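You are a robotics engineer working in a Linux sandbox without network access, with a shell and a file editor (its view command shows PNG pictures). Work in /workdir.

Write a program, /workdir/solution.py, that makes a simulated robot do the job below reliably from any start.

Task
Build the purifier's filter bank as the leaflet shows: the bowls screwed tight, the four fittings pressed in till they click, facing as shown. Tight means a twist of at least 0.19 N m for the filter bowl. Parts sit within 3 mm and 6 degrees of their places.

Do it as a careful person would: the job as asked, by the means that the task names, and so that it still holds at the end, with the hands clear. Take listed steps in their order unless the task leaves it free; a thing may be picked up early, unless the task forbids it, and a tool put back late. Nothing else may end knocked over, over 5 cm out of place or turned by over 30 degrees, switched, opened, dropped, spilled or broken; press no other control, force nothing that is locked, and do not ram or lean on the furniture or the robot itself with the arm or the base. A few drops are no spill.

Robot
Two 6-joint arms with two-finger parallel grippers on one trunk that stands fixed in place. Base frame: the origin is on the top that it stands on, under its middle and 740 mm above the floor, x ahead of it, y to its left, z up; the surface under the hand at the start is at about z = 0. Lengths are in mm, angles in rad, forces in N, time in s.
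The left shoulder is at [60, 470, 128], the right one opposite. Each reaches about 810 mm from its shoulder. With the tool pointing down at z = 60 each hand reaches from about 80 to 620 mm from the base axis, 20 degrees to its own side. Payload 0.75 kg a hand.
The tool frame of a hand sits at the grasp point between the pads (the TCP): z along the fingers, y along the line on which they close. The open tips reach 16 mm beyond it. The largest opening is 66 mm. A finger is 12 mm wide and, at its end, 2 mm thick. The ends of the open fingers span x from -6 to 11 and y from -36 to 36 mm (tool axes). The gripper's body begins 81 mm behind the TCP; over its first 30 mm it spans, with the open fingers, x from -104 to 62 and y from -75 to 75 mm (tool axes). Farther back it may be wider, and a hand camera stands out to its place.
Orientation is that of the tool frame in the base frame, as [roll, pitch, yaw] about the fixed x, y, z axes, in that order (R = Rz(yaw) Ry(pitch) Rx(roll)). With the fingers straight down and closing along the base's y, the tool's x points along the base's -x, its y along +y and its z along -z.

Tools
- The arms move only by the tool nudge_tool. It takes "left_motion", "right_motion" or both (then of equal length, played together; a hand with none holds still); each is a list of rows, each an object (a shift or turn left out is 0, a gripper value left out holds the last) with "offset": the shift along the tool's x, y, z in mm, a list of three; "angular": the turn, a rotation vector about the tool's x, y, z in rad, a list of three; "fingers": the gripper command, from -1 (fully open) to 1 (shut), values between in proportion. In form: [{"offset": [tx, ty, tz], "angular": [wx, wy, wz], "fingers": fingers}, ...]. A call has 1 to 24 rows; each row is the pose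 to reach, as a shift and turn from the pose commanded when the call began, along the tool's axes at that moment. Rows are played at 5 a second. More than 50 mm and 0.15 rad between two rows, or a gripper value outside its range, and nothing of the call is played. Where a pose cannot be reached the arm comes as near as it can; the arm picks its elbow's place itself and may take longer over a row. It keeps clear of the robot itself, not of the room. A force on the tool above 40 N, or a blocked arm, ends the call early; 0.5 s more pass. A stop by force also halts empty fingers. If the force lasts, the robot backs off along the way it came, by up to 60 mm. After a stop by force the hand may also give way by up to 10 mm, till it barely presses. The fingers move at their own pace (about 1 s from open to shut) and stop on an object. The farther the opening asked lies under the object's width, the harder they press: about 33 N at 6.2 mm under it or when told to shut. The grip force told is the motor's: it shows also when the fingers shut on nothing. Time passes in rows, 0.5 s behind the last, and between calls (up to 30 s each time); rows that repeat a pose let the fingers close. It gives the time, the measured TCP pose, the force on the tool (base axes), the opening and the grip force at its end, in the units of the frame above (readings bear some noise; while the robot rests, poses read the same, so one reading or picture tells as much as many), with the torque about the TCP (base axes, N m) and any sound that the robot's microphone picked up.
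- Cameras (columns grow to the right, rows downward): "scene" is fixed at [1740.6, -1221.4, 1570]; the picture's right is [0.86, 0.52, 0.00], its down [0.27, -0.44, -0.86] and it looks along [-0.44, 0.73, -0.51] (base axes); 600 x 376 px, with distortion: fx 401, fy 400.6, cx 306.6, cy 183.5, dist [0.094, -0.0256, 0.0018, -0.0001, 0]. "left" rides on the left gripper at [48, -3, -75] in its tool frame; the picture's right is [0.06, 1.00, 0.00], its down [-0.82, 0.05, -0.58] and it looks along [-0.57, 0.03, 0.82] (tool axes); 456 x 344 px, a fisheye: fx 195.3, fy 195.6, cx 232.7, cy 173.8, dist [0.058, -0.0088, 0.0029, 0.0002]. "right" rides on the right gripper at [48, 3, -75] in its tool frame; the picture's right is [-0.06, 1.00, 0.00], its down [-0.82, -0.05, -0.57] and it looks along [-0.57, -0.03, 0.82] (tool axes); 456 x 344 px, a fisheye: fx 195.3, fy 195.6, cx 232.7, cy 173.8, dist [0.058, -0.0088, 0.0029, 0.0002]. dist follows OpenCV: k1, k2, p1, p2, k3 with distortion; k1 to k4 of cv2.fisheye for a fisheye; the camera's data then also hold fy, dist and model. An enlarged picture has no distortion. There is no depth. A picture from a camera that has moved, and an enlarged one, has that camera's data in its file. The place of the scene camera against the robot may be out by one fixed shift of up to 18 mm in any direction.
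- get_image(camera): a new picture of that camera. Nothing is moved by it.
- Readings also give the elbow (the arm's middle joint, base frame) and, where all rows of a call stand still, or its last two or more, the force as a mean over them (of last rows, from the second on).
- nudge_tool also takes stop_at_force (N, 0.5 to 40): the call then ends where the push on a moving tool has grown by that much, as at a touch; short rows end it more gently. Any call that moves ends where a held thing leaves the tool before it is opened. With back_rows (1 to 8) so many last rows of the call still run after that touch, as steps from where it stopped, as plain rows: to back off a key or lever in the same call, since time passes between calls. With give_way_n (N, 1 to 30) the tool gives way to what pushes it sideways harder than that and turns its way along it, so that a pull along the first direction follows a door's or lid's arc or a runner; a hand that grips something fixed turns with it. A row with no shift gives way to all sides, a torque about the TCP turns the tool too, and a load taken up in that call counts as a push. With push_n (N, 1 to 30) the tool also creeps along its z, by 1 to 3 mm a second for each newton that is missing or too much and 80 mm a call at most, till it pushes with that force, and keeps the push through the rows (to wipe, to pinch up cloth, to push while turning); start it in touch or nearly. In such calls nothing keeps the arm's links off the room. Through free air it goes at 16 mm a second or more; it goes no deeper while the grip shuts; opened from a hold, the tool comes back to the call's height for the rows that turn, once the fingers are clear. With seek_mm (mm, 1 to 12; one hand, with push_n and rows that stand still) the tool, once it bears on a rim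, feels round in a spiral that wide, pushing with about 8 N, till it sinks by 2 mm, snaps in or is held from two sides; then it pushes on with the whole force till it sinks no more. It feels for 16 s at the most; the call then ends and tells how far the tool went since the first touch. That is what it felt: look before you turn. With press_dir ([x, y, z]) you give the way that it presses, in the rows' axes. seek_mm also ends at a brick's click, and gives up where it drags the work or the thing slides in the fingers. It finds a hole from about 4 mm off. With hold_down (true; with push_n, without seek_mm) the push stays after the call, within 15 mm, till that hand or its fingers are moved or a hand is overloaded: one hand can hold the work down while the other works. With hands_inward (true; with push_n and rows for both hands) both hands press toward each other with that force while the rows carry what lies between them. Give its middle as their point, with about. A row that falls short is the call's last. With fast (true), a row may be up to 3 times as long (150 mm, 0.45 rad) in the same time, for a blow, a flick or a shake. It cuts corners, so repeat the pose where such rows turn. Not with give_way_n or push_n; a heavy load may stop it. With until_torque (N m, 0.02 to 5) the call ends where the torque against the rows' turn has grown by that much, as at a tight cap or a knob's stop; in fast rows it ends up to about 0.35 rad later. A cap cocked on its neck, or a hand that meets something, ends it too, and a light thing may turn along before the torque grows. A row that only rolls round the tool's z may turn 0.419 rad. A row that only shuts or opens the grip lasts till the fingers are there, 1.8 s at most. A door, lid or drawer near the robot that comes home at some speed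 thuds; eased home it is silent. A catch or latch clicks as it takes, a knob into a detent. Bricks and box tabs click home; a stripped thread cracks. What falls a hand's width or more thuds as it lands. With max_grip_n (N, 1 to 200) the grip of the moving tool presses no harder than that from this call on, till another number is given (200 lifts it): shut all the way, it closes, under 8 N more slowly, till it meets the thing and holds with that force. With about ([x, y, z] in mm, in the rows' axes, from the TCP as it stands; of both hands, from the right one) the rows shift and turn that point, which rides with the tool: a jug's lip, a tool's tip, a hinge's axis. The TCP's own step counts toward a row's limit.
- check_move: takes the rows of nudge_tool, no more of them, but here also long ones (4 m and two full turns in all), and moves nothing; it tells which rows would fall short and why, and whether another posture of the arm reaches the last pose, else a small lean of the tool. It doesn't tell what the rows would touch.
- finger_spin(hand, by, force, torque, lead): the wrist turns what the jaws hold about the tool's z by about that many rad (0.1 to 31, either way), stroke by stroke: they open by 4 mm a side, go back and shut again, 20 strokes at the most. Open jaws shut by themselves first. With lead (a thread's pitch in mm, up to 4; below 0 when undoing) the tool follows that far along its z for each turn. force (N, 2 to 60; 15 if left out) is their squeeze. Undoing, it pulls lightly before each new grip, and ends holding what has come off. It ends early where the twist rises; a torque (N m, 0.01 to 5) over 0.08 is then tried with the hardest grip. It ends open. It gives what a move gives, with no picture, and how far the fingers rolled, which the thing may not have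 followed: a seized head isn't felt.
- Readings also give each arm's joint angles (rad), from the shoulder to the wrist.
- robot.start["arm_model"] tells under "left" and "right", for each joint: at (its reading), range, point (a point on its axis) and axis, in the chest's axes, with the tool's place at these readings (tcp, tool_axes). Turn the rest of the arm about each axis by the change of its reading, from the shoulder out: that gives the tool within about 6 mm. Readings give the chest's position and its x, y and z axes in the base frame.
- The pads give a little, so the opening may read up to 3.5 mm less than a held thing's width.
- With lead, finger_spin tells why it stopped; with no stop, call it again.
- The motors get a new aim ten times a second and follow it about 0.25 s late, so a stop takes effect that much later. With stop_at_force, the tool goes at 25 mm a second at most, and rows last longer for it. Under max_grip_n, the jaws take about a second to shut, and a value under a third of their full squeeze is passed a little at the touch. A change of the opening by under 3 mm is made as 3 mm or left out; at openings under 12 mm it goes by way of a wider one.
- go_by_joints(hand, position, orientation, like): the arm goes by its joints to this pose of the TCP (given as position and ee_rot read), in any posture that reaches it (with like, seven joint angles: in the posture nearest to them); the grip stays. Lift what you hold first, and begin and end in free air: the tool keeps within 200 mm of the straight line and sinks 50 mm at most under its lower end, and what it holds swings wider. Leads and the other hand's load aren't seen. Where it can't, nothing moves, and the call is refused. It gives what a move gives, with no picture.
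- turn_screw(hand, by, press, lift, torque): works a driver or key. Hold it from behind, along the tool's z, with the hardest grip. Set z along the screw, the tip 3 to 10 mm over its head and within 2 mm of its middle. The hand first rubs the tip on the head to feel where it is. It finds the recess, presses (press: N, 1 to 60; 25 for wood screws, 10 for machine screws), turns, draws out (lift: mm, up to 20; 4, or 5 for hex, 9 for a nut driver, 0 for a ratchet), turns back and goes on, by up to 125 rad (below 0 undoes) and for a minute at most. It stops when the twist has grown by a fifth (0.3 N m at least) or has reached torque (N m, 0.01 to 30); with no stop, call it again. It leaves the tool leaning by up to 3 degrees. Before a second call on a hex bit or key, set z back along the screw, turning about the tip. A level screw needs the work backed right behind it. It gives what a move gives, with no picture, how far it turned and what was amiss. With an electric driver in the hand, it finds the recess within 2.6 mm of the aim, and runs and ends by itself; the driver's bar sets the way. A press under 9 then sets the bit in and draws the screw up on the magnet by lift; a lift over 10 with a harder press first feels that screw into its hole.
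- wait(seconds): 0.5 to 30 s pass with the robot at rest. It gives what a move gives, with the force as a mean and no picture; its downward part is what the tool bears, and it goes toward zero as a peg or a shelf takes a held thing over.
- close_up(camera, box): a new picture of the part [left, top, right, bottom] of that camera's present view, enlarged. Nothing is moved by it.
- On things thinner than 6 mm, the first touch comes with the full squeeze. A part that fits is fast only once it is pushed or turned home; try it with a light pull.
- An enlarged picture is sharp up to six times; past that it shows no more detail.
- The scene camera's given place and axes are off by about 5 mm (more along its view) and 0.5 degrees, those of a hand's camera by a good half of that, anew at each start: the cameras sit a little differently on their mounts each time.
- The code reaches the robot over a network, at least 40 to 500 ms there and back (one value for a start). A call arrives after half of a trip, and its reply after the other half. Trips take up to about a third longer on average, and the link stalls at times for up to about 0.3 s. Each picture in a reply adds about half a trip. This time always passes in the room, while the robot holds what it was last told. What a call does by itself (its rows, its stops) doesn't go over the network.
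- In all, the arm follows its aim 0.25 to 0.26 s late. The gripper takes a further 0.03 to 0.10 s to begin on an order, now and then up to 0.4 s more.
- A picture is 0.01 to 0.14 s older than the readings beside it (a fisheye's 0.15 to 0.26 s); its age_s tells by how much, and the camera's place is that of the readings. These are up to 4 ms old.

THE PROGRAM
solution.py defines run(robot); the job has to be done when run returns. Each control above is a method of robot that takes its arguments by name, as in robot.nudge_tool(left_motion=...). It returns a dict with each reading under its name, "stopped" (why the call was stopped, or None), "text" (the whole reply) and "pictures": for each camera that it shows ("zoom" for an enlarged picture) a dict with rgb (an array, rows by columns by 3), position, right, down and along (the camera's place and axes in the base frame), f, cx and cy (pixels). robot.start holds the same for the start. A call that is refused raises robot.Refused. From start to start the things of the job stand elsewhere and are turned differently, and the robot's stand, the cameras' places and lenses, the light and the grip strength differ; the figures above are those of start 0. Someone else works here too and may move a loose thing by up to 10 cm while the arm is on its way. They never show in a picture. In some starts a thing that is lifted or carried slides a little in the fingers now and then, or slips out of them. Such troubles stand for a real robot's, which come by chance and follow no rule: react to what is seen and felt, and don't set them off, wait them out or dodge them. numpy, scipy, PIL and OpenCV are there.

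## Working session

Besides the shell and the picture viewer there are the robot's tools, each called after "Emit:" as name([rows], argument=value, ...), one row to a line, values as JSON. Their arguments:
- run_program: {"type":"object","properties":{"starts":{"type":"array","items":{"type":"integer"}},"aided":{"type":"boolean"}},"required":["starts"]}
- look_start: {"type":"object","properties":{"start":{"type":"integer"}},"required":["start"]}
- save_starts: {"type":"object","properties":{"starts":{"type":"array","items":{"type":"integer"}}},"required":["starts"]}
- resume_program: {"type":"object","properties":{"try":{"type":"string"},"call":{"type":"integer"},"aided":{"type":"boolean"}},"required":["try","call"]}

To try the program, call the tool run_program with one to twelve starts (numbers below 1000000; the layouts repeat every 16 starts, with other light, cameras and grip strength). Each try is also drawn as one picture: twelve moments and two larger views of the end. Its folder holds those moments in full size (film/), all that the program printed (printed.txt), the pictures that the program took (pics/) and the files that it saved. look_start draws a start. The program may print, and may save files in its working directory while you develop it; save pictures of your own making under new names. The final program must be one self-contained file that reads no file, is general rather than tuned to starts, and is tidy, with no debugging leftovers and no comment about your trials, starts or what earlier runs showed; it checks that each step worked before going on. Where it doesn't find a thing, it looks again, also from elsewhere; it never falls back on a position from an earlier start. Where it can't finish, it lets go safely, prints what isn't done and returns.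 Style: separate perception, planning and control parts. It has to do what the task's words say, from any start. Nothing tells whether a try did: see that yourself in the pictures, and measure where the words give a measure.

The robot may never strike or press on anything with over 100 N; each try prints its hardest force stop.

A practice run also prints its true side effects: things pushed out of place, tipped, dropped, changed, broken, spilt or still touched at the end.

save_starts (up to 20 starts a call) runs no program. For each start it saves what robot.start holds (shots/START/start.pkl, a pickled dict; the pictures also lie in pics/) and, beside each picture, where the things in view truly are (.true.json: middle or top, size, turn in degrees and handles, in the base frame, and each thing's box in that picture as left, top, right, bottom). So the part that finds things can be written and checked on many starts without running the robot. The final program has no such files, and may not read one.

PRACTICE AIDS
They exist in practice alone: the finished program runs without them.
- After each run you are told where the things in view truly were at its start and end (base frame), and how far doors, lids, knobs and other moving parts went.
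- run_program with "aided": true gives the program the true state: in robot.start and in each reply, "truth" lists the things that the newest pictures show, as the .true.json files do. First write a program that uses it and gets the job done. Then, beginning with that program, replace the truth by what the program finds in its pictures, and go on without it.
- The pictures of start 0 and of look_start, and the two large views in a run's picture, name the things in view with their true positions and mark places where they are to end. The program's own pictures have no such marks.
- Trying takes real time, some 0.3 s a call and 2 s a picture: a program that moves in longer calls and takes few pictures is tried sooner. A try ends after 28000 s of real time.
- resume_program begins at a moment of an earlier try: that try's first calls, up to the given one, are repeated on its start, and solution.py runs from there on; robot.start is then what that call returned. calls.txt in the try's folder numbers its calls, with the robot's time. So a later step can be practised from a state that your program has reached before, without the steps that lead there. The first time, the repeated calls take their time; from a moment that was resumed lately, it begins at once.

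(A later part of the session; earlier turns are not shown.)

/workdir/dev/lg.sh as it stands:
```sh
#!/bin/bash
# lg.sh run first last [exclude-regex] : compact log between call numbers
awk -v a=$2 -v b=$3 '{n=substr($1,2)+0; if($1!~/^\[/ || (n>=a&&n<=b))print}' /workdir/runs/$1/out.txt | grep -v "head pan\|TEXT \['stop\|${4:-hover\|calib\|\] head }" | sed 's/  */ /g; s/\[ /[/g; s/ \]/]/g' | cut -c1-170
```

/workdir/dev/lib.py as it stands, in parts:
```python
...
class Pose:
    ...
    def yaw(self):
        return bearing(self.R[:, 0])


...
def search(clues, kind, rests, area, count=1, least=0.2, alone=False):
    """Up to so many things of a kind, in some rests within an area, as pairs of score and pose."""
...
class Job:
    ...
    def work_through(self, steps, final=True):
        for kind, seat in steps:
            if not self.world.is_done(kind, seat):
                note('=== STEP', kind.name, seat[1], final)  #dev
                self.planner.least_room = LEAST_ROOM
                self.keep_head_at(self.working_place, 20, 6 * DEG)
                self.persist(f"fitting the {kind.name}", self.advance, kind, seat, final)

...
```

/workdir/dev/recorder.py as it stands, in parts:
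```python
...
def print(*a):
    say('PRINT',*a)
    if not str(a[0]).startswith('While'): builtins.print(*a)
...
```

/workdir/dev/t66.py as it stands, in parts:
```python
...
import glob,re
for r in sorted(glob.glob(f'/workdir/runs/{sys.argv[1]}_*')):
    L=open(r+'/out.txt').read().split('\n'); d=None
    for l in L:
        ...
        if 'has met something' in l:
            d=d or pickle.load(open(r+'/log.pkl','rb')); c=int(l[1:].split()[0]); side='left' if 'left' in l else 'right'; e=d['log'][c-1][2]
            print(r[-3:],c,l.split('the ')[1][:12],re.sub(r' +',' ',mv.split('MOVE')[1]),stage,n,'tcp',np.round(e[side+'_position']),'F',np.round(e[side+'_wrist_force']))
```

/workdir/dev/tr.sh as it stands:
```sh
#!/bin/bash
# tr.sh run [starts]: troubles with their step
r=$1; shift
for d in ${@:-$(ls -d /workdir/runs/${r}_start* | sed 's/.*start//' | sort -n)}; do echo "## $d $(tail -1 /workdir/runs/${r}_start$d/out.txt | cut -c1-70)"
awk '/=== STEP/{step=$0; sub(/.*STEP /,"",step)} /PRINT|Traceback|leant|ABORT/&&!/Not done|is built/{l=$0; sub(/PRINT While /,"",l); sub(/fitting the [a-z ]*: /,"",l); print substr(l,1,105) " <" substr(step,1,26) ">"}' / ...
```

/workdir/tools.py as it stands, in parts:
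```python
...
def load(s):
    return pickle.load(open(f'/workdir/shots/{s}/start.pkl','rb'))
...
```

Emit:
run_program(starts=[128,129,130,131,133,134,135,137,139,141,142,143], aided=false)

```text
start 128: the program ran to its end; ended at 1520 s after 1192 calls; force stops 0; side effects: none; picture: runs/032_start128/film.png
truly, at the start (base frame, mm): filter head middle [419.0, -38.0, 24.0], turned 91.0 degrees; core tube middle [366.0, 185.0, 52.0], turned 92.0 degrees; rubber seal middle [446.0, 188.0, 9.0], turned 92.0 degrees; sediment cartridge middle [472.0, -255.0, 44.0], turned 90.0 degrees; end cap middle [550.0, -415.0, 11.0], turned 90.0 degrees; core tube middle [363.0, 265.0, 52.0], turned 92.0 degrees; rubber seal middle [443.0, 268.0, 9.0], turned 92.0 degrees; carbon cartridge middle [472.0, -415.0, 44.0], turned 90.0 degrees; end cap middle [550.0, -335.0, 11.0], turned 90.0 degrees; core tube middle [361.0, 345.0, 52.0], turned 92.0 degrees; rubber seal middle [441.0, 348.0, 9.0], turned 92.0 degrees; mineral cartridge middle [472.0, -335.0, 44.0], turned 90.0 degrees; end cap middle [550.0, -255.0, 11.0], turned 90.0 degrees; filter bowl middle [398.0, -527.0, 28.0], turned 58.0 degrees; filter bowl middle [385.0, -335.0, 60.0], turned 90.0 degrees; filter bowl middle [385.0, -255.0, 60.0], turned 90.0 degrees
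truly, at the end (base frame, mm): filter head middle [414.0, -39.0, 24.0], turned 91.0 degrees; core tube middle [398.0, -121.0, 73.0], turned 4.0 degrees; rubber seal middle [397.0, -122.0, 30.0], turned -4.0 degrees; sediment cartridge middle [397.0, -121.0, 73.0], turned 112.0 degrees; end cap middle [396.0, -40.0, 120.0], turned 131.0 degrees; core tube middle [396.0, -39.0, 73.0], turned 53.0 degrees; rubber seal middle [396.0, -40.0, 30.0], turned 23.0 degrees; carbon cartridge middle [396.0, -38.0, 74.0], turned 129.0 degrees; end cap middle [398.0, -121.0, 120.0], turned 111.0 degrees; core tube middle [396.0, 42.0, 73.0], turned 72.0 degrees; rubber seal middle [396.0, 42.0, 30.0], turned 101.0 degrees; mineral cartridge middle [395.0, 43.0, 74.0], turned 52.0 degrees; end cap middle [396.0, 43.0, 120.0], turned 104.0 degrees; filter bowl middle [398.0, -122.0, 81.0], turned 122.0 degrees; filter bowl middle [396.0, -40.0, 81.0], turned -58.0 degrees; filter bowl middle [395.0, 42.0, 81.0], turned -58.0 degrees
The filter bank is built.

start 129: the program ran to its end; ended at 1630 s after 1174 calls; force stops 2, the hardest at 43 N; side effects: none; picture: runs/032_start129/film.png
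truly, at the start (base frame, mm): filter head middle [511.0, 25.0, 24.0], turned 94.0 degrees; core tube middle [404.0, 249.0, 52.0], turned 89.0 degrees; sediment cartridge middle [518.0, -207.0, 44.0], turned 89.0 degrees; end cap middle [594.0, -368.0, 11.0], turned 89.0 degrees; core tube middle [406.0, 329.0, 52.0], turned 89.0 degrees; carbon cartridge middle [516.0, -367.0, 44.0], turned 89.0 degrees; end cap middle [595.0, -288.0, 11.0], turned 89.0 degrees; core tube middle [408.0, 409.0, 52.0], turned 89.0 degrees; mineral cartridge middle [517.0, -287.0, 44.0], turned 89.0 degrees; end cap middle [596.0, -208.0, 11.0], turned 89.0 degrees; filter bowl middle [542.0, -488.0, 28.0], turned 48.0 degrees; filter bowl middle [430.0, -286.0, 60.0], turned 89.0 degrees; filter bowl middle [431.0, -206.0, 60.0], turned 89.0 degrees; inlet elbow middle [573.0, 403.0, 25.0], turned 89.0 degrees; pressure gauge middle [572.0, 356.0, 37.0], turned 89.0 degrees; flush stopper middle [569.0, 238.0, 21.0], turned 89.0 degrees
truly, at the end (base frame, mm): filter head middle [507.0, 13.0, 24.0], turned 95.0 degrees; core tube middle [497.0, -70.0, 73.0], turned 25.0 degrees; sediment cartridge middle [498.0, -71.0, 73.0], turned 125.0 degrees; end cap middle [497.0, -71.0, 120.0], turned 134.0 degrees; core tube middle [481.0, 93.0, 73.0], turned 62.0 degrees; carbon cartridge middle [490.0, 12.0, 74.0], turned 143.0 degrees; end cap middle [489.0, 12.0, 120.0], turned 134.0 degrees; core tube middle [490.0, 11.0, 73.0], turned 52.0 degrees; mineral cartridge middle [482.0, 94.0, 74.0], turned 103.0 degrees; end cap middle [481.0, 94.0, 120.0], turned 94.0 degrees; filter bowl middle [497.0, -70.0, 81.0], turned 148.0 degrees; filter bowl middle [489.0, 11.0, 81.0],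 turned -25.0 degrees; filter bowl middle [481.0, 93.0, 81.0], turned -6.0 degrees; inlet elbow middle [564.0, -113.0, 45.0], turned 95.0 degrees; outlet elbow middle [539.0, 147.0, 45.0], turned 96.0 degrees; pressure gauge middle [556.0, -23.0, 57.0], turned 95.0 degrees
The filter bank is built.

start 130: the program ran to its end; ended at 1658 s after 1285 calls; force stops 4, the hardest at 46 N; side effects: none; picture: runs/032_start130/film.png
truly, at the start (base frame, mm): filter head middle [524.0, 23.0, 24.0], turned 89.0 degrees; core tube middle [409.0, 269.0, 52.0], turned 83.0 degrees; rubber seal middle [489.0, 259.0, 9.0], turned 83.0 degrees; sediment cartridge middle [522.0, -205.0, 44.0], turned 90.0 degrees; end cap middle [600.0, -365.0, 11.0], turned 90.0 degrees; core tube middle [419.0, 349.0, 52.0], turned 83.0 degrees; carbon cartridge middle [522.0, -365.0, 44.0], turned 90.0 degrees; end cap middle [600.0, -285.0, 11.0], turned 90.0 degrees; core tube middle [429.0, 428.0, 52.0], turned 83.0 degrees; mineral cartridge middle [522.0, -285.0, 44.0], turned 90.0 degrees; end cap middle [600.0, -205.0, 11.0], turned 90.0 degrees; filter bowl middle [435.0, -365.0, 60.0], turned 90.0 degrees; filter bowl middle [435.0, -285.0, 60.0], turned 90.0 degrees; filter bowl middle [435.0, -205.0, 60.0], turned 90.0 degrees; inlet elbow middle [592.0, 405.0, 25.0], turned 83.0 degrees; outlet elbow middle [579.0, 301.0, 25.0], turned 83.0 degrees
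truly, at the end (base frame, mm): filter head middle [516.0, 27.0, 24.0], turned 89.0 degrees; core tube middle [497.0, -54.0, 73.0], turned 29.0 degrees; rubber seal middle [496.0, -55.0, 30.0], turned -1.0 degrees; sediment cartridge middle [497.0, -54.0, 73.0], turned 119.0 degrees; end cap middle [497.0, -54.0, 120.0], turned 129.0 degrees; core tube middle [498.0, 28.0, 73.0], turned 45.0 degrees; carbon cartridge middle [498.0, 28.0, 74.0], turned 58.0 degrees; end cap middle [499.0, 28.0, 121.0], turned 129.0 degrees; core tube middle [500.0, 110.0, 73.0], turned 40.0 degrees; mineral cartridge middle [499.0, 111.0, 74.0], turned 51.0 degrees; end cap middle [500.0, 110.0, 120.0], turned 89.0 degrees; filter bowl middle [498.0, 28.0, 81.0], turned -76.0 degrees; filter bowl middle [497.0, -54.0, 81.0], turned -71.0 degrees; filter bowl middle [500.0, 110.0, 81.0], turned -11.0 degrees; inlet elbow middle [559.0, -104.0, 45.0], turned 89.0 degrees; outlet elbow middle [563.0, 157.0, 45.0], turned 89.0 degrees
The filter bank is built.

start 131: the program ran to its end; ended at 1552 s after 1221 calls; force stops 2, the hardest at 46 N; side effects: none; picture: runs/032_start131/film.png
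truly, at the start (base frame, mm): filter head middle [461.0, -33.0, 24.0], turned 89.0 degrees; core tube middle [417.0, 189.0, 52.0], turned 90.0 degrees; rubber seal middle [497.0, 189.0, 9.0], turned 90.0 degrees; sediment cartridge middle [522.0, -255.0, 44.0], turned 90.0 degrees; end cap middle [600.0, -415.0, 11.0], turned 90.0 degrees; core tube middle [417.0, 269.0, 52.0], turned 90.0 degrees; rubber seal middle [497.0, 269.0, 9.0], turned 90.0 degrees; carbon cartridge middle [522.0, -415.0, 44.0], turned 90.0 degrees; end cap middle [600.0, -335.0, 11.0], turned 90.0 degrees; core tube middle [416.0, 349.0, 52.0], turned 90.0 degrees; rubber seal middle [496.0, 349.0, 9.0], turned 90.0 degrees; mineral cartridge middle [522.0, -335.0, 44.0], turned 90.0 degrees; end cap middle [600.0, -255.0, 11.0], turned 90.0 degrees; filter bowl middle [442.0, -431.0, 60.0], turned 49.0 degrees; filter bowl middle [435.0, -335.0, 60.0], turned 90.0 degrees; filter bowl middle [435.0, -255.0, 60.0], turned 90.0 degrees
truly, at the end (base frame, mm): filter head middle [455.0, -21.0, 24.0], turned 89.0 degrees; core tube middle [436.0, -102.0, 73.0], turned -18.0 degrees; rubber seal middle [436.0, -103.0, 29.0], turned 102.0 degrees; sediment cartridge middle [437.0, -102.0, 73.0], turned 118.0 degrees; end cap middle [437.0, -20.0, 120.0], turned 128.0 degrees; core tube middle [437.0, -20.0, 73.0], turned 54.0 degrees; carbon cartridge middle [438.0, -20.0, 74.0], turned 128.0 degrees; end cap middle [435.0, -102.0, 120.0], turned 117.0 degrees; core tube middle [439.0, 62.0, 73.0], turned 57.0 degrees; mineral cartridge middle [438.0, 62.0, 74.0], turned 27.0 degrees; end cap middle [439.0, 63.0, 120.0], turned 98.0 degrees; filter bowl middle [436.0, -102.0, 81.0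], turned -105.0 degrees; filter bowl middle [437.0, -20.0, 81.0], turned -76.0 degrees; filter bowl middle [439.0, 61.0, 81.0], turned -102.0 degrees; inlet elbow middle [497.0, -153.0, 45.0], turned 88.0 degrees; outlet elbow middle [503.0, 109.0, 45.0], turned 89.0 degrees
The filter bank is built.

start 133: the program ran to its end; ended at 1977 s after 1259 calls; force stops 1, the hardest at 40 N; side effects: none; picture: runs/032_start133/film.png
truly, at the start (base frame, mm): filter head middle [461.0, -27.0, 24.0], turned 101.0 degrees; core tube middle [435.0, 218.0, 52.0], turned 86.0 degrees; rubber seal middle [515.0, 212.0, 9.0], turned 86.0 degrees; sediment cartridge middle [522.0, -255.0, 44.0], turned 90.0 degrees; end cap middle [600.0, -415.0, 11.0], turned 90.0 degrees; core tube middle [441.0, 298.0, 52.0], turned 86.0 degrees; rubber seal middle [521.0, 292.0, 9.0], turned 86.0 degrees; carbon cartridge middle [522.0, -415.0, 44.0], turned 90.0 degrees; end cap middle [600.0, -335.0, 11.0], turned 90.0 degrees; core tube middle [447.0, 378.0, 52.0], turned 86.0 degrees; mineral cartridge middle [522.0, -335.0, 44.0], turned 90.0 degrees; end cap middle [600.0, -255.0, 11.0], turned 90.0 degrees; filter bowl middle [452.0, -431.0, 60.0], turned -104.0 degrees; filter bowl middle [435.0, -335.0, 60.0], turned 90.0 degrees; filter bowl middle [435.0, -255.0, 60.0], turned 90.0 degrees; inlet elbow middle [611.0, 362.0, 25.0], turned 86.0 degrees
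truly, at the end (base frame, mm): filter head middle [456.0, -2.0, 24.0], turned 101.0 degrees; core tube middle [454.0, -86.0, 73.0], turned -1.0 degrees; rubber seal middle [453.0, -87.0, 30.0], turned 10.0 degrees; sediment cartridge middle [454.0, -86.0, 74.0], turned 134.0 degrees; end cap middle [453.0, -86.0, 120.0], turned 140.0 degrees; core tube middle [438.0, -5.0, 73.0], turned 173.0 degrees; rubber seal middle [438.0, -6.0, 30.0], turned 173.0 degrees; carbon cartridge middle [438.0, -4.0, 74.0], turned 135.0 degrees; end cap middle [438.0, -5.0, 120.0], turned 150.0 degrees; core tube middle [422.0, 75.0, 73.0], turned 70.0 degrees; rubber seal middle [421.0, 76.0, 30.0], turned 69.0 degrees; mineral cartridge middle [421.0, 76.0, 74.0], turned 48.0 degrees; end cap middle [422.0, 75.0, 120.0], turned 104.0 degrees; filter bowl middle [454.0, -86.0, 81.0], turned 112.0 degrees; filter bowl middle [438.0, -6.0, 81.0], turned -24.0 degrees; filter bowl middle [422.0, 75.0, 81.0], turned 4.0 degrees
The filter bank is built.

start 134: the program ran to its end; ended at 1831 s after 1195 calls; force stops 2, the hardest at 41 N; side effects: none; picture: runs/032_start134/film.png
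truly, at the start (base frame, mm): filter head middle [485.0, 16.0, 24.0], turned 84.0 degrees; core tube middle [424.0, 267.0, 52.0], turned 83.0 degrees; rubber seal middle [503.0, 257.0, 9.0], turned 83.0 degrees; sediment cartridge middle [505.0, -220.0, 44.0], turned 91.0 degrees; end cap middle [585.0, -379.0, 11.0], turned 91.0 degrees; core tube middle [433.0, 346.0, 52.0], turned 83.0 degrees; rubber seal middle [513.0, 337.0, 9.0], turned 83.0 degrees; carbon cartridge middle [507.0, -380.0, 44.0], turned 91.0 degrees; end cap middle [584.0, -299.0, 11.0], turned 91.0 degrees; core tube middle [443.0, 426.0, 52.0], turned 83.0 degrees; rubber seal middle [523.0, 416.0, 9.0], turned 83.0 degrees; mineral cartridge middle [506.0, -300.0, 44.0], turned 91.0 degrees; end cap middle [582.0, -219.0, 11.0], turned 91.0 degrees; filter bowl middle [421.0, -382.0, 60.0], turned 91.0 degrees; filter bowl middle [419.0, -302.0, 60.0], turned 91.0 degrees; filter bowl middle [418.0, -222.0, 60.0], turned 91.0 degrees
truly, at the end (base frame, mm): filter head middle [480.0, 3.0, 24.0], turned 83.0 degrees; core tube middle [452.0, -76.0, 73.0], turned 4.0 degrees; sediment cartridge middle [452.0, -76.0, 73.0], turned 115.0 degrees; end cap middle [452.0, -77.0, 120.0], turned 123.0 degrees; core tube middle [462.0, 6.0, 73.0], turned 47.0 degrees; carbon cartridge middle [463.0, 6.0, 74.0], turned 41.0 degrees; end cap middle [462.0, 5.0, 120.0], turned 133.0 degrees; core tube middle [472.0, 87.0, 73.0], turned 34.0 degrees; rubber seal middle [472.0, 88.0, 30.0], turned 34.0 degrees; mineral cartridge middle [473.0, 87.0, 74.0], turned 40.0 degrees; end cap middle [472.0, 88.0, 120.0], turned 86.0 degrees; filter bowl middle [462.0, 5.0, 81.0], turned -92.0 degrees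; filter bowl middle [452.0, -76.0, 81.0], turned -66.0 degrees; filter bowl middle [473.0, 87.0, 81.0], turned -17.0 degrees; inlet elbow middle [508.0, -132.0, 45.0], turned 82.0 degrees; outlet elbow middle [541.0, 127.0, 45.0], turned 83.0 degrees
The filter bank is built.

start 135: the program ran to its end; ended at 1681 s after 1244 calls; force stops 1, the hardest at 40 N; side effects: none; picture: runs/032_start135/film.png
truly, at the start (base frame, mm): filter head middle [501.0, 13.0, 24.0], turned 95.0 degrees; core tube middle [440.0, 251.0, 52.0], turned 92.0 degrees; rubber seal middle [520.0, 254.0, 9.0], turned 92.0 degrees; sediment cartridge middle [522.0, -205.0, 44.0], turned 90.0 degrees; end cap middle [600.0, -365.0, 11.0], turned 90.0 degrees; core tube middle [437.0, 331.0, 52.0], turned 92.0 degrees; rubber seal middle [516.0, 334.0, 9.0], turned 92.0 degrees; carbon cartridge middle [522.0, -365.0, 44.0], turned 90.0 degrees; end cap middle [600.0, -285.0, 11.0], turned 90.0 degrees; core tube middle [433.0, 410.0, 52.0], turned 92.0 degrees; rubber seal middle [513.0, 414.0, 9.0], turned 92.0 degrees; mineral cartridge middle [522.0, -285.0, 44.0], turned 90.0 degrees; end cap middle [600.0, -205.0, 11.0], turned 90.0 degrees; filter bowl middle [378.0, -523.0, 28.0], turned -110.0 degrees; filter bowl middle [435.0, -285.0, 60.0], turned 90.0 degrees; filter bowl middle [435.0, -205.0, 60.0], turned 90.0 degrees
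truly, at the end (base frame, mm): filter head middle [497.0, 16.0, 24.0], turned 94.0 degrees; rubber seal middle [485.0, -68.0, 30.0], turned 95.0 degrees; sediment cartridge middle [485.0, -66.0, 74.0], turned 125.0 degrees; end cap middle [486.0, -67.0, 120.0], turned 132.0 degrees; core tube middle [479.0, 14.0, 73.0], turned 60.0 degrees; carbon cartridge middle [478.0, 14.0, 74.0], turned 114.0 degrees; end cap middle [479.0, 14.0, 120.0], turned 123.0 degrees; core tube middle [472.0, 96.0, 73.0], turned 59.0 degrees; rubber seal middle [472.0, 97.0, 30.0], turned 59.0 degrees; mineral cartridge middle [473.0, 97.0, 74.0], turned 52.0 degrees; end cap middle [473.0, 96.0, 120.0], turned 82.0 degrees; filter bowl middle [485.0, -67.0, 81.0], turned -60.0 degrees; filter bowl middle [473.0, 96.0, 81.0], turned -101.0 degrees; filter bowl middle [479.0, 14.0, 81.0], turned -112.0 degrees; inlet elbow middle [552.0, -111.0, 45.0], turned 94.0 degrees; outlet elbow middle [532.0, 150.0, 45.0], turned 94.0 degrees
The filter bank is built.

start 137: the program ran to its end; ended at 1936 s after 1239 calls; force stops 1, the hardest at 40 N; side effects: none; picture: runs/032_start137/film.png
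truly, at the start (base frame, mm): filter head middle [534.0, 19.0, 24.0], turned 94.0 degrees; core tube middle [454.0, 252.0, 52.0], turned 93.0 degrees; sediment cartridge middle [522.0, -205.0, 44.0], turned 90.0 degrees; end cap middle [600.0, -365.0, 11.0], turned 90.0 degrees; core tube middle [450.0, 332.0, 52.0], turned 93.0 degrees; carbon cartridge middle [522.0, -365.0, 44.0], turned 90.0 degrees; end cap middle [600.0, -285.0, 11.0], turned 90.0 degrees; core tube middle [447.0, 412.0, 52.0], turned 93.0 degrees; rubber seal middle [526.0, 415.0, 9.0], turned 93.0 degrees; mineral cartridge middle [522.0, -285.0, 44.0], turned 90.0 degrees; end cap middle [600.0, -205.0, 11.0], turned 90.0 degrees; filter bowl middle [482.0, -506.0, 28.0], turned -176.0 degrees; filter bowl middle [435.0, -285.0, 60.0], turned 90.0 degrees; filter bowl middle [435.0, -205.0, 60.0], turned 90.0 degrees; pressure gauge middle [614.0, 369.0, 37.0], turned 93.0 degrees; filter leaflet middle [240.0, 139.0, 133.0], turned 89.0 degrees
truly, at the end (base frame, mm): filter head middle [528.0, 15.0, 24.0], turned 94.0 degrees; core tube middle [516.0, -68.0, 73.0], turned 104.0 degrees; sediment cartridge middle [516.0, -67.0, 74.0], turned 123.0 degrees; end cap middle [515.0, -68.0, 120.0], turned 133.0 degrees; core tube middle [505.0, 96.0, 73.0], turned 56.0 degrees; carbon cartridge middle [511.0, 15.0, 74.0], turned 124.0 degrees; end cap middle [510.0, 14.0, 120.0], turned 135.0 degrees; core tube middle [510.0, 14.0, 73.0], turned 57.0 degrees; rubber seal middle [505.0, 97.0, 30.0], turned 56.0 degrees; mineral cartridge middle [506.0, 97.0, 74.0], turned 74.0 degrees; end cap middle [505.0, 96.0, 120.0], turned 105.0 degrees; filter bowl middle [516.0, -68.0, 81.0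], turned 109.0 degrees; filter bowl middle [510.0, 14.0, 81.0], turned -76.0 degrees; filter bowl middle [505.0, 96.0, 81.0], turned -15.0 degrees; inlet elbow middle [582.0, -112.0, 45.0], turned 94.0 degrees; outlet elbow middle [565.0, 149.0, 45.0], turned 94.0 degrees
The filter bank is built.

start 139: the program ran to its end; ended at 1823 s after 1158 calls; force stops 0; side effects: none; picture: runs/032_start139/film.png
truly, at the start (base frame, mm): filter head middle [454.0, 20.0, 24.0], turned 88.0 degrees; core tube middle [364.0, 262.0, 52.0], turned 85.0 degrees; rubber seal middle [443.0, 255.0, 9.0], turned 85.0 degrees; sediment cartridge middle [472.0, -205.0, 44.0], turned 90.0 degrees; end cap middle [550.0, -365.0, 11.0], turned 90.0 degrees; core tube middle [370.0, 341.0, 52.0], turned 85.0 degrees; rubber seal middle [450.0, 335.0, 9.0], turned 85.0 degrees; carbon cartridge middle [472.0, -365.0, 44.0], turned 90.0 degrees; end cap middle [550.0, -285.0, 11.0], turned 90.0 degrees; core tube middle [376.0, 421.0, 52.0], turned 85.0 degrees; rubber seal middle [456.0, 415.0, 9.0], turned 85.0 degrees; mineral cartridge middle [472.0, -285.0, 44.0], turned 90.0 degrees; end cap middle [550.0, -205.0, 11.0], turned 90.0 degrees; filter bowl middle [425.0, -488.0, 28.0], turned -179.0 degrees; filter bowl middle [385.0, -285.0, 60.0], turned 90.0 degrees; filter bowl middle [385.0, -205.0, 60.0], turned 90.0 degrees
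truly, at the end (base frame, mm): filter head middle [448.0, 36.0, 24.0], turned 88.0 degrees; core tube middle [427.0, -45.0, 73.0], turned 93.0 degrees; rubber seal middle [426.0, -46.0, 30.0], turned 93.0 degrees; sediment cartridge middle [427.0, -45.0, 74.0], turned 119.0 degrees; end cap middle [427.0, -45.0, 120.0], turned 127.0 degrees; core tube middle [432.0, 118.0, 73.0], turned 49.0 degrees; rubber seal middle [430.0, 36.0, 30.0], turned 42.0 degrees; carbon cartridge middle [429.0, 38.0, 74.0], turned 99.0 degrees; end cap middle [429.0, 37.0, 120.0], turned 148.0 degrees; core tube middle [429.0, 37.0, 73.0], turned 42.0 degrees; rubber seal middle [432.0, 118.0, 30.0], turned 48.0 degrees; mineral cartridge middle [433.0, 118.0, 74.0], turned 48.0 degrees; end cap middle [432.0, 119.0, 122.0], turned 78.0 degrees; filter bowl middle [427.0, -46.0, 81.0], turned 114.0 degrees; filter bowl middle [432.0, 118.0, 81.0], turned -26.0 degrees; filter bowl middle [430.0, 36.0, 81.0], turned -93.0 degrees
The filter bank is built.

start 141: the program ran to its end; ended at 1837 s after 1208 calls; force stops 2, the hardest at 44 N; side effects: none; picture: runs/032_start141/film.png
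truly, at the start (base frame, mm): filter head middle [513.0, 20.0, 24.0], turned 80.0 degrees; core tube middle [439.0, 260.0, 52.0], turned 85.0 degrees; rubber seal middle [519.0, 253.0, 9.0], turned 85.0 degrees; sediment cartridge middle [522.0, -205.0, 44.0], turned 90.0 degrees; end cap middle [600.0, -365.0, 11.0], turned 90.0 degrees; core tube middle [446.0, 340.0, 52.0], turned 85.0 degrees; rubber seal middle [526.0, 333.0, 9.0], turned 85.0 degrees; carbon cartridge middle [522.0, -365.0, 44.0], turned 90.0 degrees; end cap middle [600.0, -285.0, 11.0], turned 90.0 degrees; core tube middle [454.0, 420.0, 52.0], turned 85.0 degrees; rubber seal middle [533.0, 412.0, 9.0], turned 85.0 degrees; mineral cartridge middle [522.0, -285.0, 44.0], turned 90.0 degrees; end cap middle [600.0, -205.0, 11.0], turned 90.0 degrees; filter bowl middle [458.0, -458.0, 28.0], turned 179.0 degrees; filter bowl middle [435.0, -285.0, 60.0], turned 90.0 degrees; filter bowl middle [435.0, -205.0, 60.0], turned 90.0 degrees
truly, at the end (base frame, mm): filter head middle [505.0, 27.0, 24.0], turned 80.0 degrees; rubber seal middle [472.0, -51.0, 30.0], turned 90.0 degrees; sediment cartridge middle [473.0, -49.0, 74.0], turned 129.0 degrees; end cap middle [473.0, -50.0, 121.0], turned 126.0 degrees; carbon cartridge middle [488.0, 30.0, 74.0], turned 100.0 degrees; end cap middle [487.0, 30.0, 120.0], turned 111.0 degrees; core tube middle [487.0, 30.0, 73.0], turned 37.0 degrees; mineral cartridge middle [502.0, 111.0, 74.0], turned 41.0 degrees; end cap middle [501.0, 111.0, 120.0], turned 91.0 degrees; filter bowl middle [473.0, -51.0, 81.0], turned 111.0 degrees; filter bowl middle [487.0, 30.0, 81.0], turned -75.0 degrees; filter bowl middle [501.0, 111.0, 81.0],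 turned -104.0 degrees; inlet elbow middle [526.0, -110.0, 45.0], turned 79.0 degrees; outlet elbow middle [572.0, 148.0, 45.0], turned 80.0 degrees; pressure gauge middle [542.0, -21.0, 57.0], turned 79.0 degrees; flush stopper middle [556.0, 59.0, 41.0], turned 16.0 degrees
The filter bank is built.

start 142: the program ran to its end; ended at 1576 s after 1114 calls; force stops 1, the hardest at 46 N; side effects: none; picture: runs/032_start142/film.png
truly, at the start (base frame, mm): filter head middle [404.0, -28.0, 24.0], turned 92.0 degrees; core tube middle [359.0, 208.0, 52.0], turned 89.0 degrees; rubber seal middle [439.0, 206.0, 9.0], turned 89.0 degrees; sediment cartridge middle [472.0, -255.0, 44.0], turned 90.0 degrees; end cap middle [550.0, -415.0, 11.0], turned 90.0 degrees; core tube middle [360.0, 288.0, 52.0], turned 89.0 degrees; rubber seal middle [440.0, 286.0, 9.0], turned 89.0 degrees; carbon cartridge middle [472.0, -415.0, 44.0], turned 90.0 degrees; end cap middle [550.0, -335.0, 11.0], turned 90.0 degrees; core tube middle [361.0, 368.0, 52.0], turned 89.0 degrees; rubber seal middle [441.0, 366.0, 9.0], turned 89.0 degrees; mineral cartridge middle [472.0, -335.0, 44.0], turned 90.0 degrees; end cap middle [550.0, -255.0, 11.0], turned 90.0 degrees; filter bowl middle [425.0, -516.0, 28.0], turned -29.0 degrees; filter bowl middle [385.0, -335.0, 60.0], turned 90.0 degrees; filter bowl middle [385.0, -255.0, 60.0], turned 90.0 degrees
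truly, at the end (base frame, mm): filter head middle [403.0, -29.0, 24.0], turned 90.0 degrees; core tube middle [385.0, -111.0, 73.0], turned -24.0 degrees; rubber seal middle [384.0, -112.0, 29.0], turned -24.0 degrees; sediment cartridge middle [385.0, -111.0, 73.0], turned 120.0 degrees; end cap middle [384.0, -29.0, 120.0], turned 129.0 degrees; core tube middle [384.0, -30.0, 73.0], turned 45.0 degrees; rubber seal middle [384.0, -30.0, 30.0], turned 15.0 degrees; carbon cartridge middle [385.0, -29.0, 74.0], turned 109.0 degrees; end cap middle [384.0, -112.0, 120.0], turned 119.0 degrees; core tube middle [385.0, 53.0, 73.0], turned 54.0 degrees; rubber seal middle [384.0, 54.0, 30.0], turned 54.0 degrees; mineral cartridge middle [385.0, 54.0, 74.0], turned 57.0 degrees; end cap middle [385.0, 53.0, 120.0], turned 89.0 degrees; filter bowl middle [384.0, -111.0, 81.0], turned 133.0 degrees; filter bowl middle [385.0, 53.0, 81.0], turned -81.0 degrees; filter bowl middle [385.0, -29.0, 81.0], turned -75.0 degrees
The filter bank is built.

start 143: the program ran to its end; ended at 2126 s after 1247 calls; force stops 0; side effects: none; picture: runs/032_start143/film.png
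truly, at the start (base frame, mm): filter head middle [443.0, 27.0, 24.0], turned 93.0 degrees; core tube middle [440.0, 261.0, 52.0], turned 93.0 degrees; sediment cartridge middle [511.0, -227.0, 44.0], turned 92.0 degrees; end cap middle [593.0, -384.0, 11.0], turned 92.0 degrees; core tube middle [435.0, 341.0, 52.0], turned 93.0 degrees; rubber seal middle [515.0, 345.0, 9.0], turned 93.0 degrees; carbon cartridge middle [515.0, -387.0, 44.0], turned 92.0 degrees; end cap middle [591.0, -304.0, 11.0], turned 92.0 degrees; core tube middle [430.0, 420.0, 52.0], turned 93.0 degrees; mineral cartridge middle [513.0, -307.0, 44.0], turned 92.0 degrees; end cap middle [589.0, -224.0, 11.0], turned 92.0 degrees; filter bowl middle [447.0, -482.0, 28.0], turned -135.0 degrees; filter bowl middle [426.0, -309.0, 60.0], turned 92.0 degrees; filter bowl middle [424.0, -229.0, 60.0], turned 92.0 degrees; pressure gauge middle [598.0, 380.0, 37.0], turned 93.0 degrees; filter leaflet middle [215.0, -22.0, 133.0], turned 92.0 degrees
truly, at the end (base frame, mm): filter head middle [438.0, 24.0, 24.0], turned 93.0 degrees; core tube middle [425.0, -58.0, 73.0], turned 33.0 degrees; sediment cartridge middle [425.0, -58.0, 73.0], turned 124.0 degrees; end cap middle [424.0, -58.0, 120.0], turned 131.0 degrees; core tube middle [421.0, 23.0, 73.0], turned 57.0 degrees; carbon cartridge middle [420.0, 23.0, 74.0], turned 124.0 degrees; end cap middle [420.0, 23.0, 120.0], turned 134.0 degrees; core tube middle [416.0, 105.0, 73.0], turned 65.0 degrees; mineral cartridge middle [416.0, 104.0, 74.0], turned 93.0 degrees; end cap middle [417.0, 105.0, 120.0], turned 93.0 degrees; filter bowl middle [425.0, -59.0, 81.0], turned 111.0 degrees; filter bowl middle [420.0, 23.0, 81.0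], turned -90.0 degrees; filter bowl middle [416.0, 105.0, 81.0], turned 3.0 degrees; inlet elbow middle [490.0, -104.0, 45.0], turned 93.0 degrees; outlet elbow middle [477.0, 157.0, 45.0], turned 93.0 degrees; pressure gauge middle [485.0, -15.0, 57.0], turned 93.0 degrees
The filter bank is built.
```

```bash
cd /workdir; N=14 bash dev/tr.sh 032; ls runs/032_start128 | grep -v state_; ls runs/032_start128/film; cat runs/032_start128/printed.txt
```

```text
## 128 [1192 1520s] real time 5205 cpu 151 pictures 319
[217 309s] the rubber seal is not where it should be. <rubber seal -82.0 True>
## 129 [1174 1630s] real time 5361 cpu 145 pictures 306
## 130 [1285 1658s] real time 5516 cpu 148 pictures 327
## 131 [1221 1552s] real time 5435 cpu 141 pictures 309
## 133 [1259 1977s] real time 5864 cpu 149 pictures 323
## 134 [1195 1831s] real time 5933 cpu 145 pictures 315
## 135 [1244 1681s] real time 5350 cpu 149 pictures 320
[644 859s] stopped in row 4 (right hand): the held thing left the tool; the commanded pose is now the mea <filter bowl 82.0 True>
## 137 [1239 1936s] real time 6212 cpu 146 pictures 318
## 139 [1158 1823s] real time 5532 cpu 152 pictures 308
[600 933s] the filter bowl is not where it should be. <filter bowl 82.0 True>
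## 141 [1208 1837s] real time 5770 cpu 143 pictures 314
## 142 [1114 1576s] real time 5195 cpu 135 pictures 291
## 143 [1247 2126s] real time 6711 cpu 150 pictures 318
[218 408s] the rubber seal is not where it should be. <rubber seal -82.0 True>
calls.txt
film
film.png
log.pkl
out.txt
pics
printed.txt
solution.py
00_0s.png
01_42s.png
02_116s.png
03_189s.png
04_261s.png
05_363s.png
06_504s.png
07_693s.png
08_903s.png
09_1113s.png
10_1302s.png
11_1520s.png
The filter bank is built.
```

View /workdir/runs/032_start133/film.png

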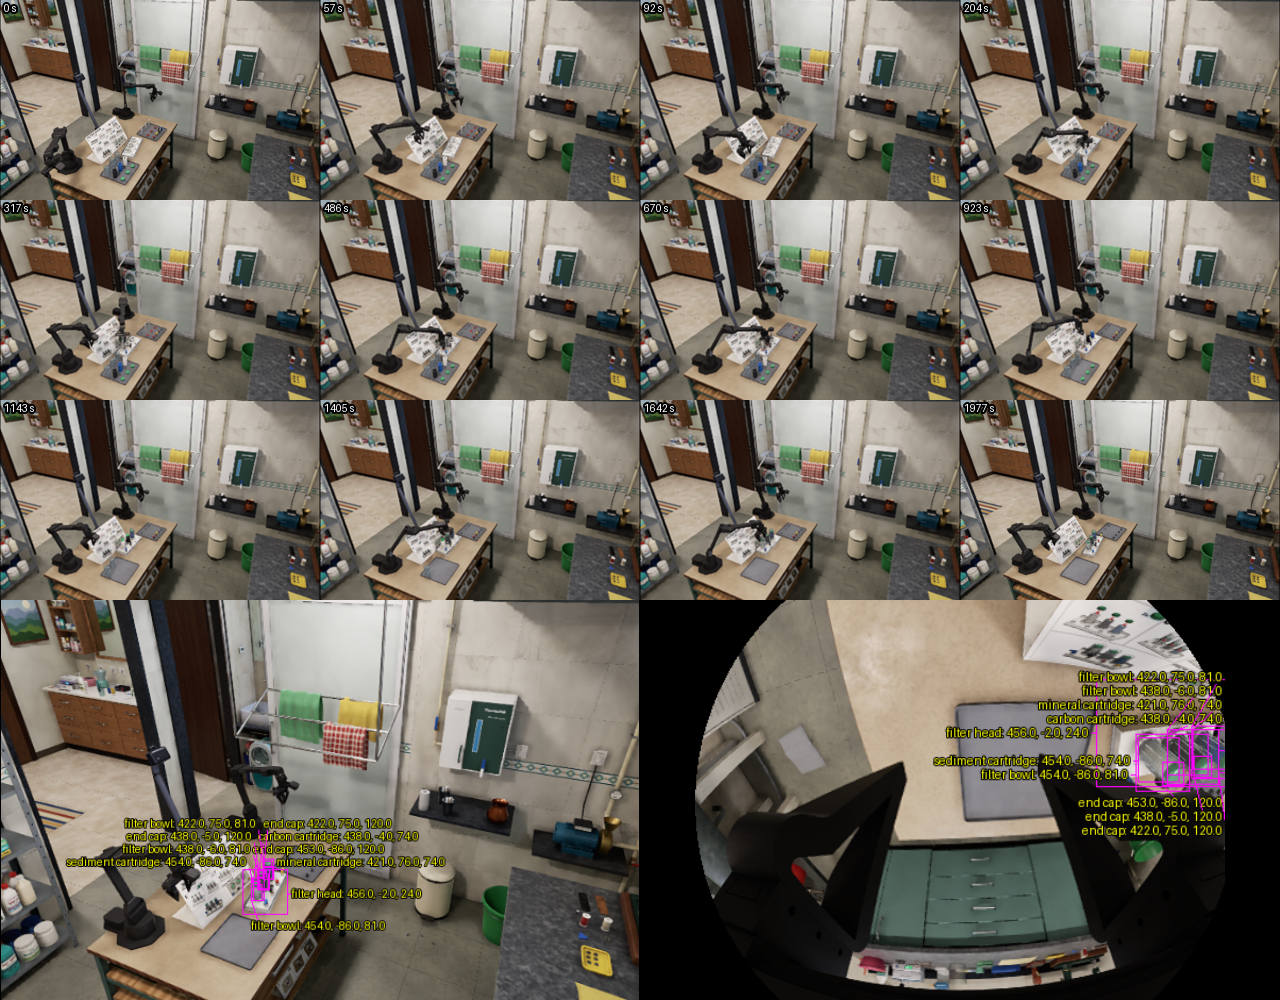

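```bash
cd /workdir; cat > dev/vf.py <<'E'
"""vf.py RUN: per start: clicks, bowl twists, last seen heights"""
import sys,re,glob,pickle,numpy as np
for r in sorted(glob.glob(f'/workdir/runs/{sys.argv[1]}_*')):
    L=open(r+'/out.txt').read().split('\n'); d=pickle.load(open(r+'/log.pkl','rb'))
    heard=[(i,e[2]['heard']) for i,e in enumerate(d['log']) if e[2].get('heard')]
    tight=[re.search(r'tight (\d+) \[(.*?)\]',l).groups() for l in L if '  tight' in l]
    last={}
    step=None
    for l in L:
        if '=== STEP' in l: step=l.split('STEP ')[1]
        m=re.search(r'seated (.*?) \d+ \(\(\[(.*?)\]\), \(\[(.*?)\]\), .yaw., \(?(.*?)\)',l)
        if m and step and 'True' in step and step.startswith(m[1]): last[step]=(np.array(m[2].split(','),float),np.array(m[3].split(','),float),float(m[4]))
    f=lambda key:' '.join(f"{v[0][2]:.1f}"+(f"/{v[2]:.0f}" if key in('elbow','gauge') else '') for k,v in last.items() if key in k)
    print(r[-3:],'heard',[str(h)[:12] for _,h in heard],'\n    tight',[(t,max(eval(v.replace('(','').replace(')','')+','))) for t,v in tight],'| caps',f('cap'),'| elbows',f('elbow'),'gauge',f('gauge'),'stop',f('stopper'))
E
python3 dev/vf.py 032; grep -n "=== STEP" runs/032_start139/out.txt | sed -n 12,15p
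```

```text
128 heard ['snap', 'snap', 'snap', 'snap'] 
    tight [('905', 0.86), ('910', 1.01), ('910', 0.4)] | caps 113.3 113.2 113.2 | elbows 25.4/-91 25.6/90 gauge 26.6/-0 stop 26.4
129 heard ['snap', 'snap', 'snap', 'snap'] 
    tight [('905', 0.51), ('905', 0.56), ('905', 0.39)] | caps 113.4 113.3 113.3 | elbows 25.7/-91 25.1/90 gauge 26.1/-0 stop 26.8
130 heard ['snap', 'snap', 'snap', 'snap'] 
    tight [('905', 0.45), ('910', 0.67), ('910', 0.74)] | caps 113.3 114.5 113.5 | elbows 25.7/-90 25.7/90 gauge 27.1/-1 stop 26.7
131 heard ['snap', 'snap', 'snap', 'snap'] 
    tight [('905', 0.6), ('925', 0.64), ('920', 0.4)] | caps 113.4 113.3 113.3 | elbows 24.9/-91 25.0/90 gauge 26.7/-0 stop 26.5
133 heard ['snap', 'snap', 'snap', 'snap'] 
    tight [('900', 0.38), ('925', 0.84), ('920', 0.62)] | caps 113.5 113.6 113.8 | elbows 25.1/-90 26.1/90 gauge 25.6/0 stop 26.8
134 heard ['snap', 'snap', 'snap', 'snap'] 
    tight [('905', 0.44), ('925', 0.84), ('915', 0.85)] | caps 113.3 113.3 113.0 | elbows 25.6/-90 25.4/90 gauge 26.5/-0 stop 26.8
135 heard ['snap', 'snap', 'snap', 'snap'] 
    tight [('905', 0.58), ('915', 0.68), ('920', 0.85)] | caps 113.4 113.4 113.3 | elbows 25.4/-90 25.0/90 gauge 26.4/0 stop 26.6
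137 heard ['snap', 'snap', 'snap', 'snap'] 
    tight [('905', 0.7), ('905', 0.56), ('920', 0.7)] | caps 113.4 113.6 113.5 | elbows 25.4/-90 26.1/90 gauge 25.7/0 stop 26.8
139 heard ['snap', 'snap', 'snap', 'snap'] 
    tight [('900', 0.4), ('900', 0.66), ('925', 0.45)] | caps 114.9 113.4 113.6 | elbows 25.9/-90 25.3/90 gauge 25.6/-1 stop 25.6
141 heard ['snap', 'snap', 'snap', 'snap'] 
    tight [('920', 0.69), ('925', 1.09), ('910', 0.49)] | caps 113.2 113.5 115.1 | elbows 25.3/-91 27.8/90 gauge 26.6/-2 stop 26.5
142 heard ['snap', 'snap', 'snap', 'snap'] 
    tight [('905', 0.59), ('925', 0.76), ('900', 0.39)] | caps 113.5 113.9 113.2 | elbows 25.8/-91 25.9/90 gauge 25.6/-0 stop 26.4
143 heard ['snap', 'snap', 'snap', 'snap'] 
    tight [('905', 0.96), ('925', 0.81), ('920', 0.45)] | caps 113.8 113.6 113.2 | elbows 25.2/-91 25.2/91 gauge 26.6/-0 stop 27.3
421:[508 793s] === STEP end cap 82.0 True
448:[537 836s] === STEP end cap 0.0 True
474:[563 874s] === STEP end cap -82.0 True
500:[591 915s] === STEP filter bowl 82.0 True
```

```bash
cd /workdir; bash dev/lg.sh 032_start139 508 537 | tail -14; echo; grep -n "=== STEP end cap -82" runs/032_start141/out.txt; awk '/=== STEP end cap -82/{f=1} /=== STEP filter bowl/{f=0} f' runs/032_start141/out.txt | grep "push\|seated\|TRY" | cut -c1-170; echo; awk '/=== STEP end cap 0.0/{f=1} /=== STEP end cap -82/{f=0} f' runs/032_start130/out.txt | grep "push\|seated\|TRY" | cut -c1-170;  echo; awk '/=== STEP end cap 0.0/{f=1} /=== STEP end cap -82/{f=0} f' runs/032_start128/out.txt | grep "push\|seated\|TRY" | cut -c1-170; grep -h "  tight" runs/032_start{133,142,129,139}/out.txt | cut -c1-200
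```

```text
[518 810s] load end cap 151 [-0. 0. 0.4 -0.3 -0.4 0.1]
[520 814s] fit end cap 152 0 211 0.84 [-0.1 -0.3 0.5 0.7 -0.5 -0.] match 0.54
[520 814s] load end cap 152 [-0.1 -0. -0.5 0.1 -0.9 -0.]
[523 817s] fit end cap 154 0 211 0.8 [-0. -0. 0. -0. 0. 0.] match 0.52
[523 817s] load end cap 154 [0. 0. -0. -0. 0. 0.]
[528 823s] TRY end cap 0 1.2 [1.5 -0.1 -2.6] F [3.6, 6.2, 5.7]
[529 826s] TRY end cap 0 2.2 [-0.5 0.1 -3.2] F [4.6, 8.7, 2.7]
[530 828s] push 0.0 [2.3 0.4 116.2] lag 4.9 aside [0. 0.] F [0.8, 0.4, 8.9] 32.8 
[531 830s] push 1.6 [0.2 -0. 115.6] lag 4.3 aside [-1.1 -0.2] F [-0.2, 0.1, 5.5] 32.8 
[532 831s] push 7.6 [-0.1 -0.2 115.2] lag 3.9 aside [-1.3 -0.2] F [2.6, 4.9, 10.2] 32.8 
[537 836s] fit end cap 157 0 228 0.93 [0.1 0.3 1.6 -0.5 0.4 -0.] match 0.67
[537 836s] seated end cap 157 (([0.1, 0.3, 114.9]), ([0.4, 0.5]), 'yaw', 60.0)
[537 836s] === STEP end cap 0.0 True
[537 836s] MOVE 2.3 right [546. -291. 4.] -> (-17.0, 0.0) hd/lean [0, 25] w 34

481:[562 853s] === STEP end cap -82.0 True
[584 884s]   TRY end cap 0 1.2 [ 1.1 -0.6 -4.3] F [2.0, 1.3, 3.7]
[585 886s]   push 0.0 [  2.   -0.6 115.6] lag 4.3 aside [0. 0.] F [0.6, 1.2, 6.6] 32.6 
[586 887s]   push 6.0 [  0.1  -0.3 115. ] lag 3.7 aside [-1.   0.3] F [-0.5, 0.0, 5.3] 32.6 
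[591 892s] seated end cap 174 (([  0.9,  -0. , 115.1]), ([0.3, 0.1]), 'yaw', 50.0)

[689 880s]   TRY end cap 0 1.2 [ 1.2 -0.7 -5.7] F [3.0, 4.7, 10.8]
[690 881s]   push 0.0 [  0.6  -0.4 114.8] lag 3.5 aside [0. 0.] F [-1.4, -3.6, 6.5] 32.6 
[691 882s]   push 6.0 [  0.8  -0.6 113.6] lag 2.3 aside [-0.3  0.2] F [1.4, 1.2, 14.2] 32.6 
[696 886s] seated end cap 193 (([  0.6,   0.2, 114.5]), ([-0.3, -0.4]), 'yaw', 60.0)

[607 775s]   TRY end cap 0 1.2 [ 0.3 -0.1 -6.8] F [1.8, 1.8, 2.1]
[608 776s]   push 0.0 [ -0.1  -0.1 113.3] lag 2.0 aside [0. 0.] F [0.8, 1.2, 1.7] 32.4 
[609 778s]   push 6.0 [ -0.   -0.2 113.3] lag 2.0 aside [0.1 0.1] F [-1.1, -2.6, 11.7] 32.4 
[614 781s] seated end cap 191 (([ -0.3,  -0.1, 113.2]), ([-0.2, -0.1]), 'yaw', 50.0)
[812 1280s]   tight 900 [0.07, 0.04, 0.05, 0.04, 0.08, 0.05, 0.06, 0.07, 0.04, 0.06, 0.12, 0.05, 0.04, 0.03, 0.06, 0.04, 0.03, 0.17, 0.23, 0.27, 0.35, 0.38] [-1.4 -1.3 -1.3 -1.2]
[974 1530s]   tight 925 [0.06, 0.08, 0.04, 0.25, 0.2, 0.17, 0.17, 0.23, 0.84] [-2.4 -2.4 -2.4]
[1105 1737s]   tight 920 [0.08, 0.04, 0.08, 0.03, 0.05, 0.06, 0.04, 0.07, 0.04, 0.05, 0.04, 0.07, 0.08, 0.04, 0.07, 0.09, 0.08, 0.05, 0.06, 0.15, 0.17, 0.21, 0.29, 0.37, 0.35, 0.62] [-1.9 -2.1 -2.2 -2
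[727 1032s]   tight 905 [0.59] [0.6]
[872 1238s]   tight 925 [0.29, 0.34, 0.76] [-1.1 -1.1 -1. ]
[993 1416s]   tight 900 [0.05, 0.02, 0.06, 0.04, 0.05, 0.09, 0.11, 0.08, 0.06, 0.05, 0.03, 0.08, 0.05, 0.05, 0.07, 0.07, 0.08, 0.16, 0.23, 0.32, 0.35, 0.39] [-1.  -1.  -1.  -1.1]
[749 1037s]   tight 905 [0.04, 0.06, 0.05, 0.05, 0.1, 0.08, 0.02, 0.09, 0.08, 0.07, 0.06, 0.09, 0.02, 0.06, 0.04, 0.05, 0.08, 0.11, 0.22, 0.32, 0.37, 0.38, 0.51] [-0.3 -0.4 -0.5 -0.4 -0.4]
[901 1252s]   tight 905 [0.14, 0.16, 0.27, 0.38, 0.56] [-0.4 -0.4 -0.4]
[1033 1441s]   tight 905 [0.39] [-1.2]
[725 1140s]   tight 900 [0.09, 0.04, 0.04, 0.07, 0.08, 0.12, 0.09, 0.1, 0.05, 0.09, 0.06, 0.06, 0.03, 0.07, 0.05, 0.07, 0.07, 0.14, 0.2, 0.25, 0.32, 0.4] [-1.6 -1.6 -1.7 -1.6]
[873 1379s]   tight 900 [-0.07, 0.07, 0.1, 0.04, 0.0, 0.01, 0.21, 0.23, 0.28, 0.32, 0.31, 0.66] [-2.  -2.  -1.9 -1.9 -1.9 -4. ]
[1024 1620s]   tight 925 [0.34, 0.34, 0.45] [-4.4 -4.4 -4.4]
```

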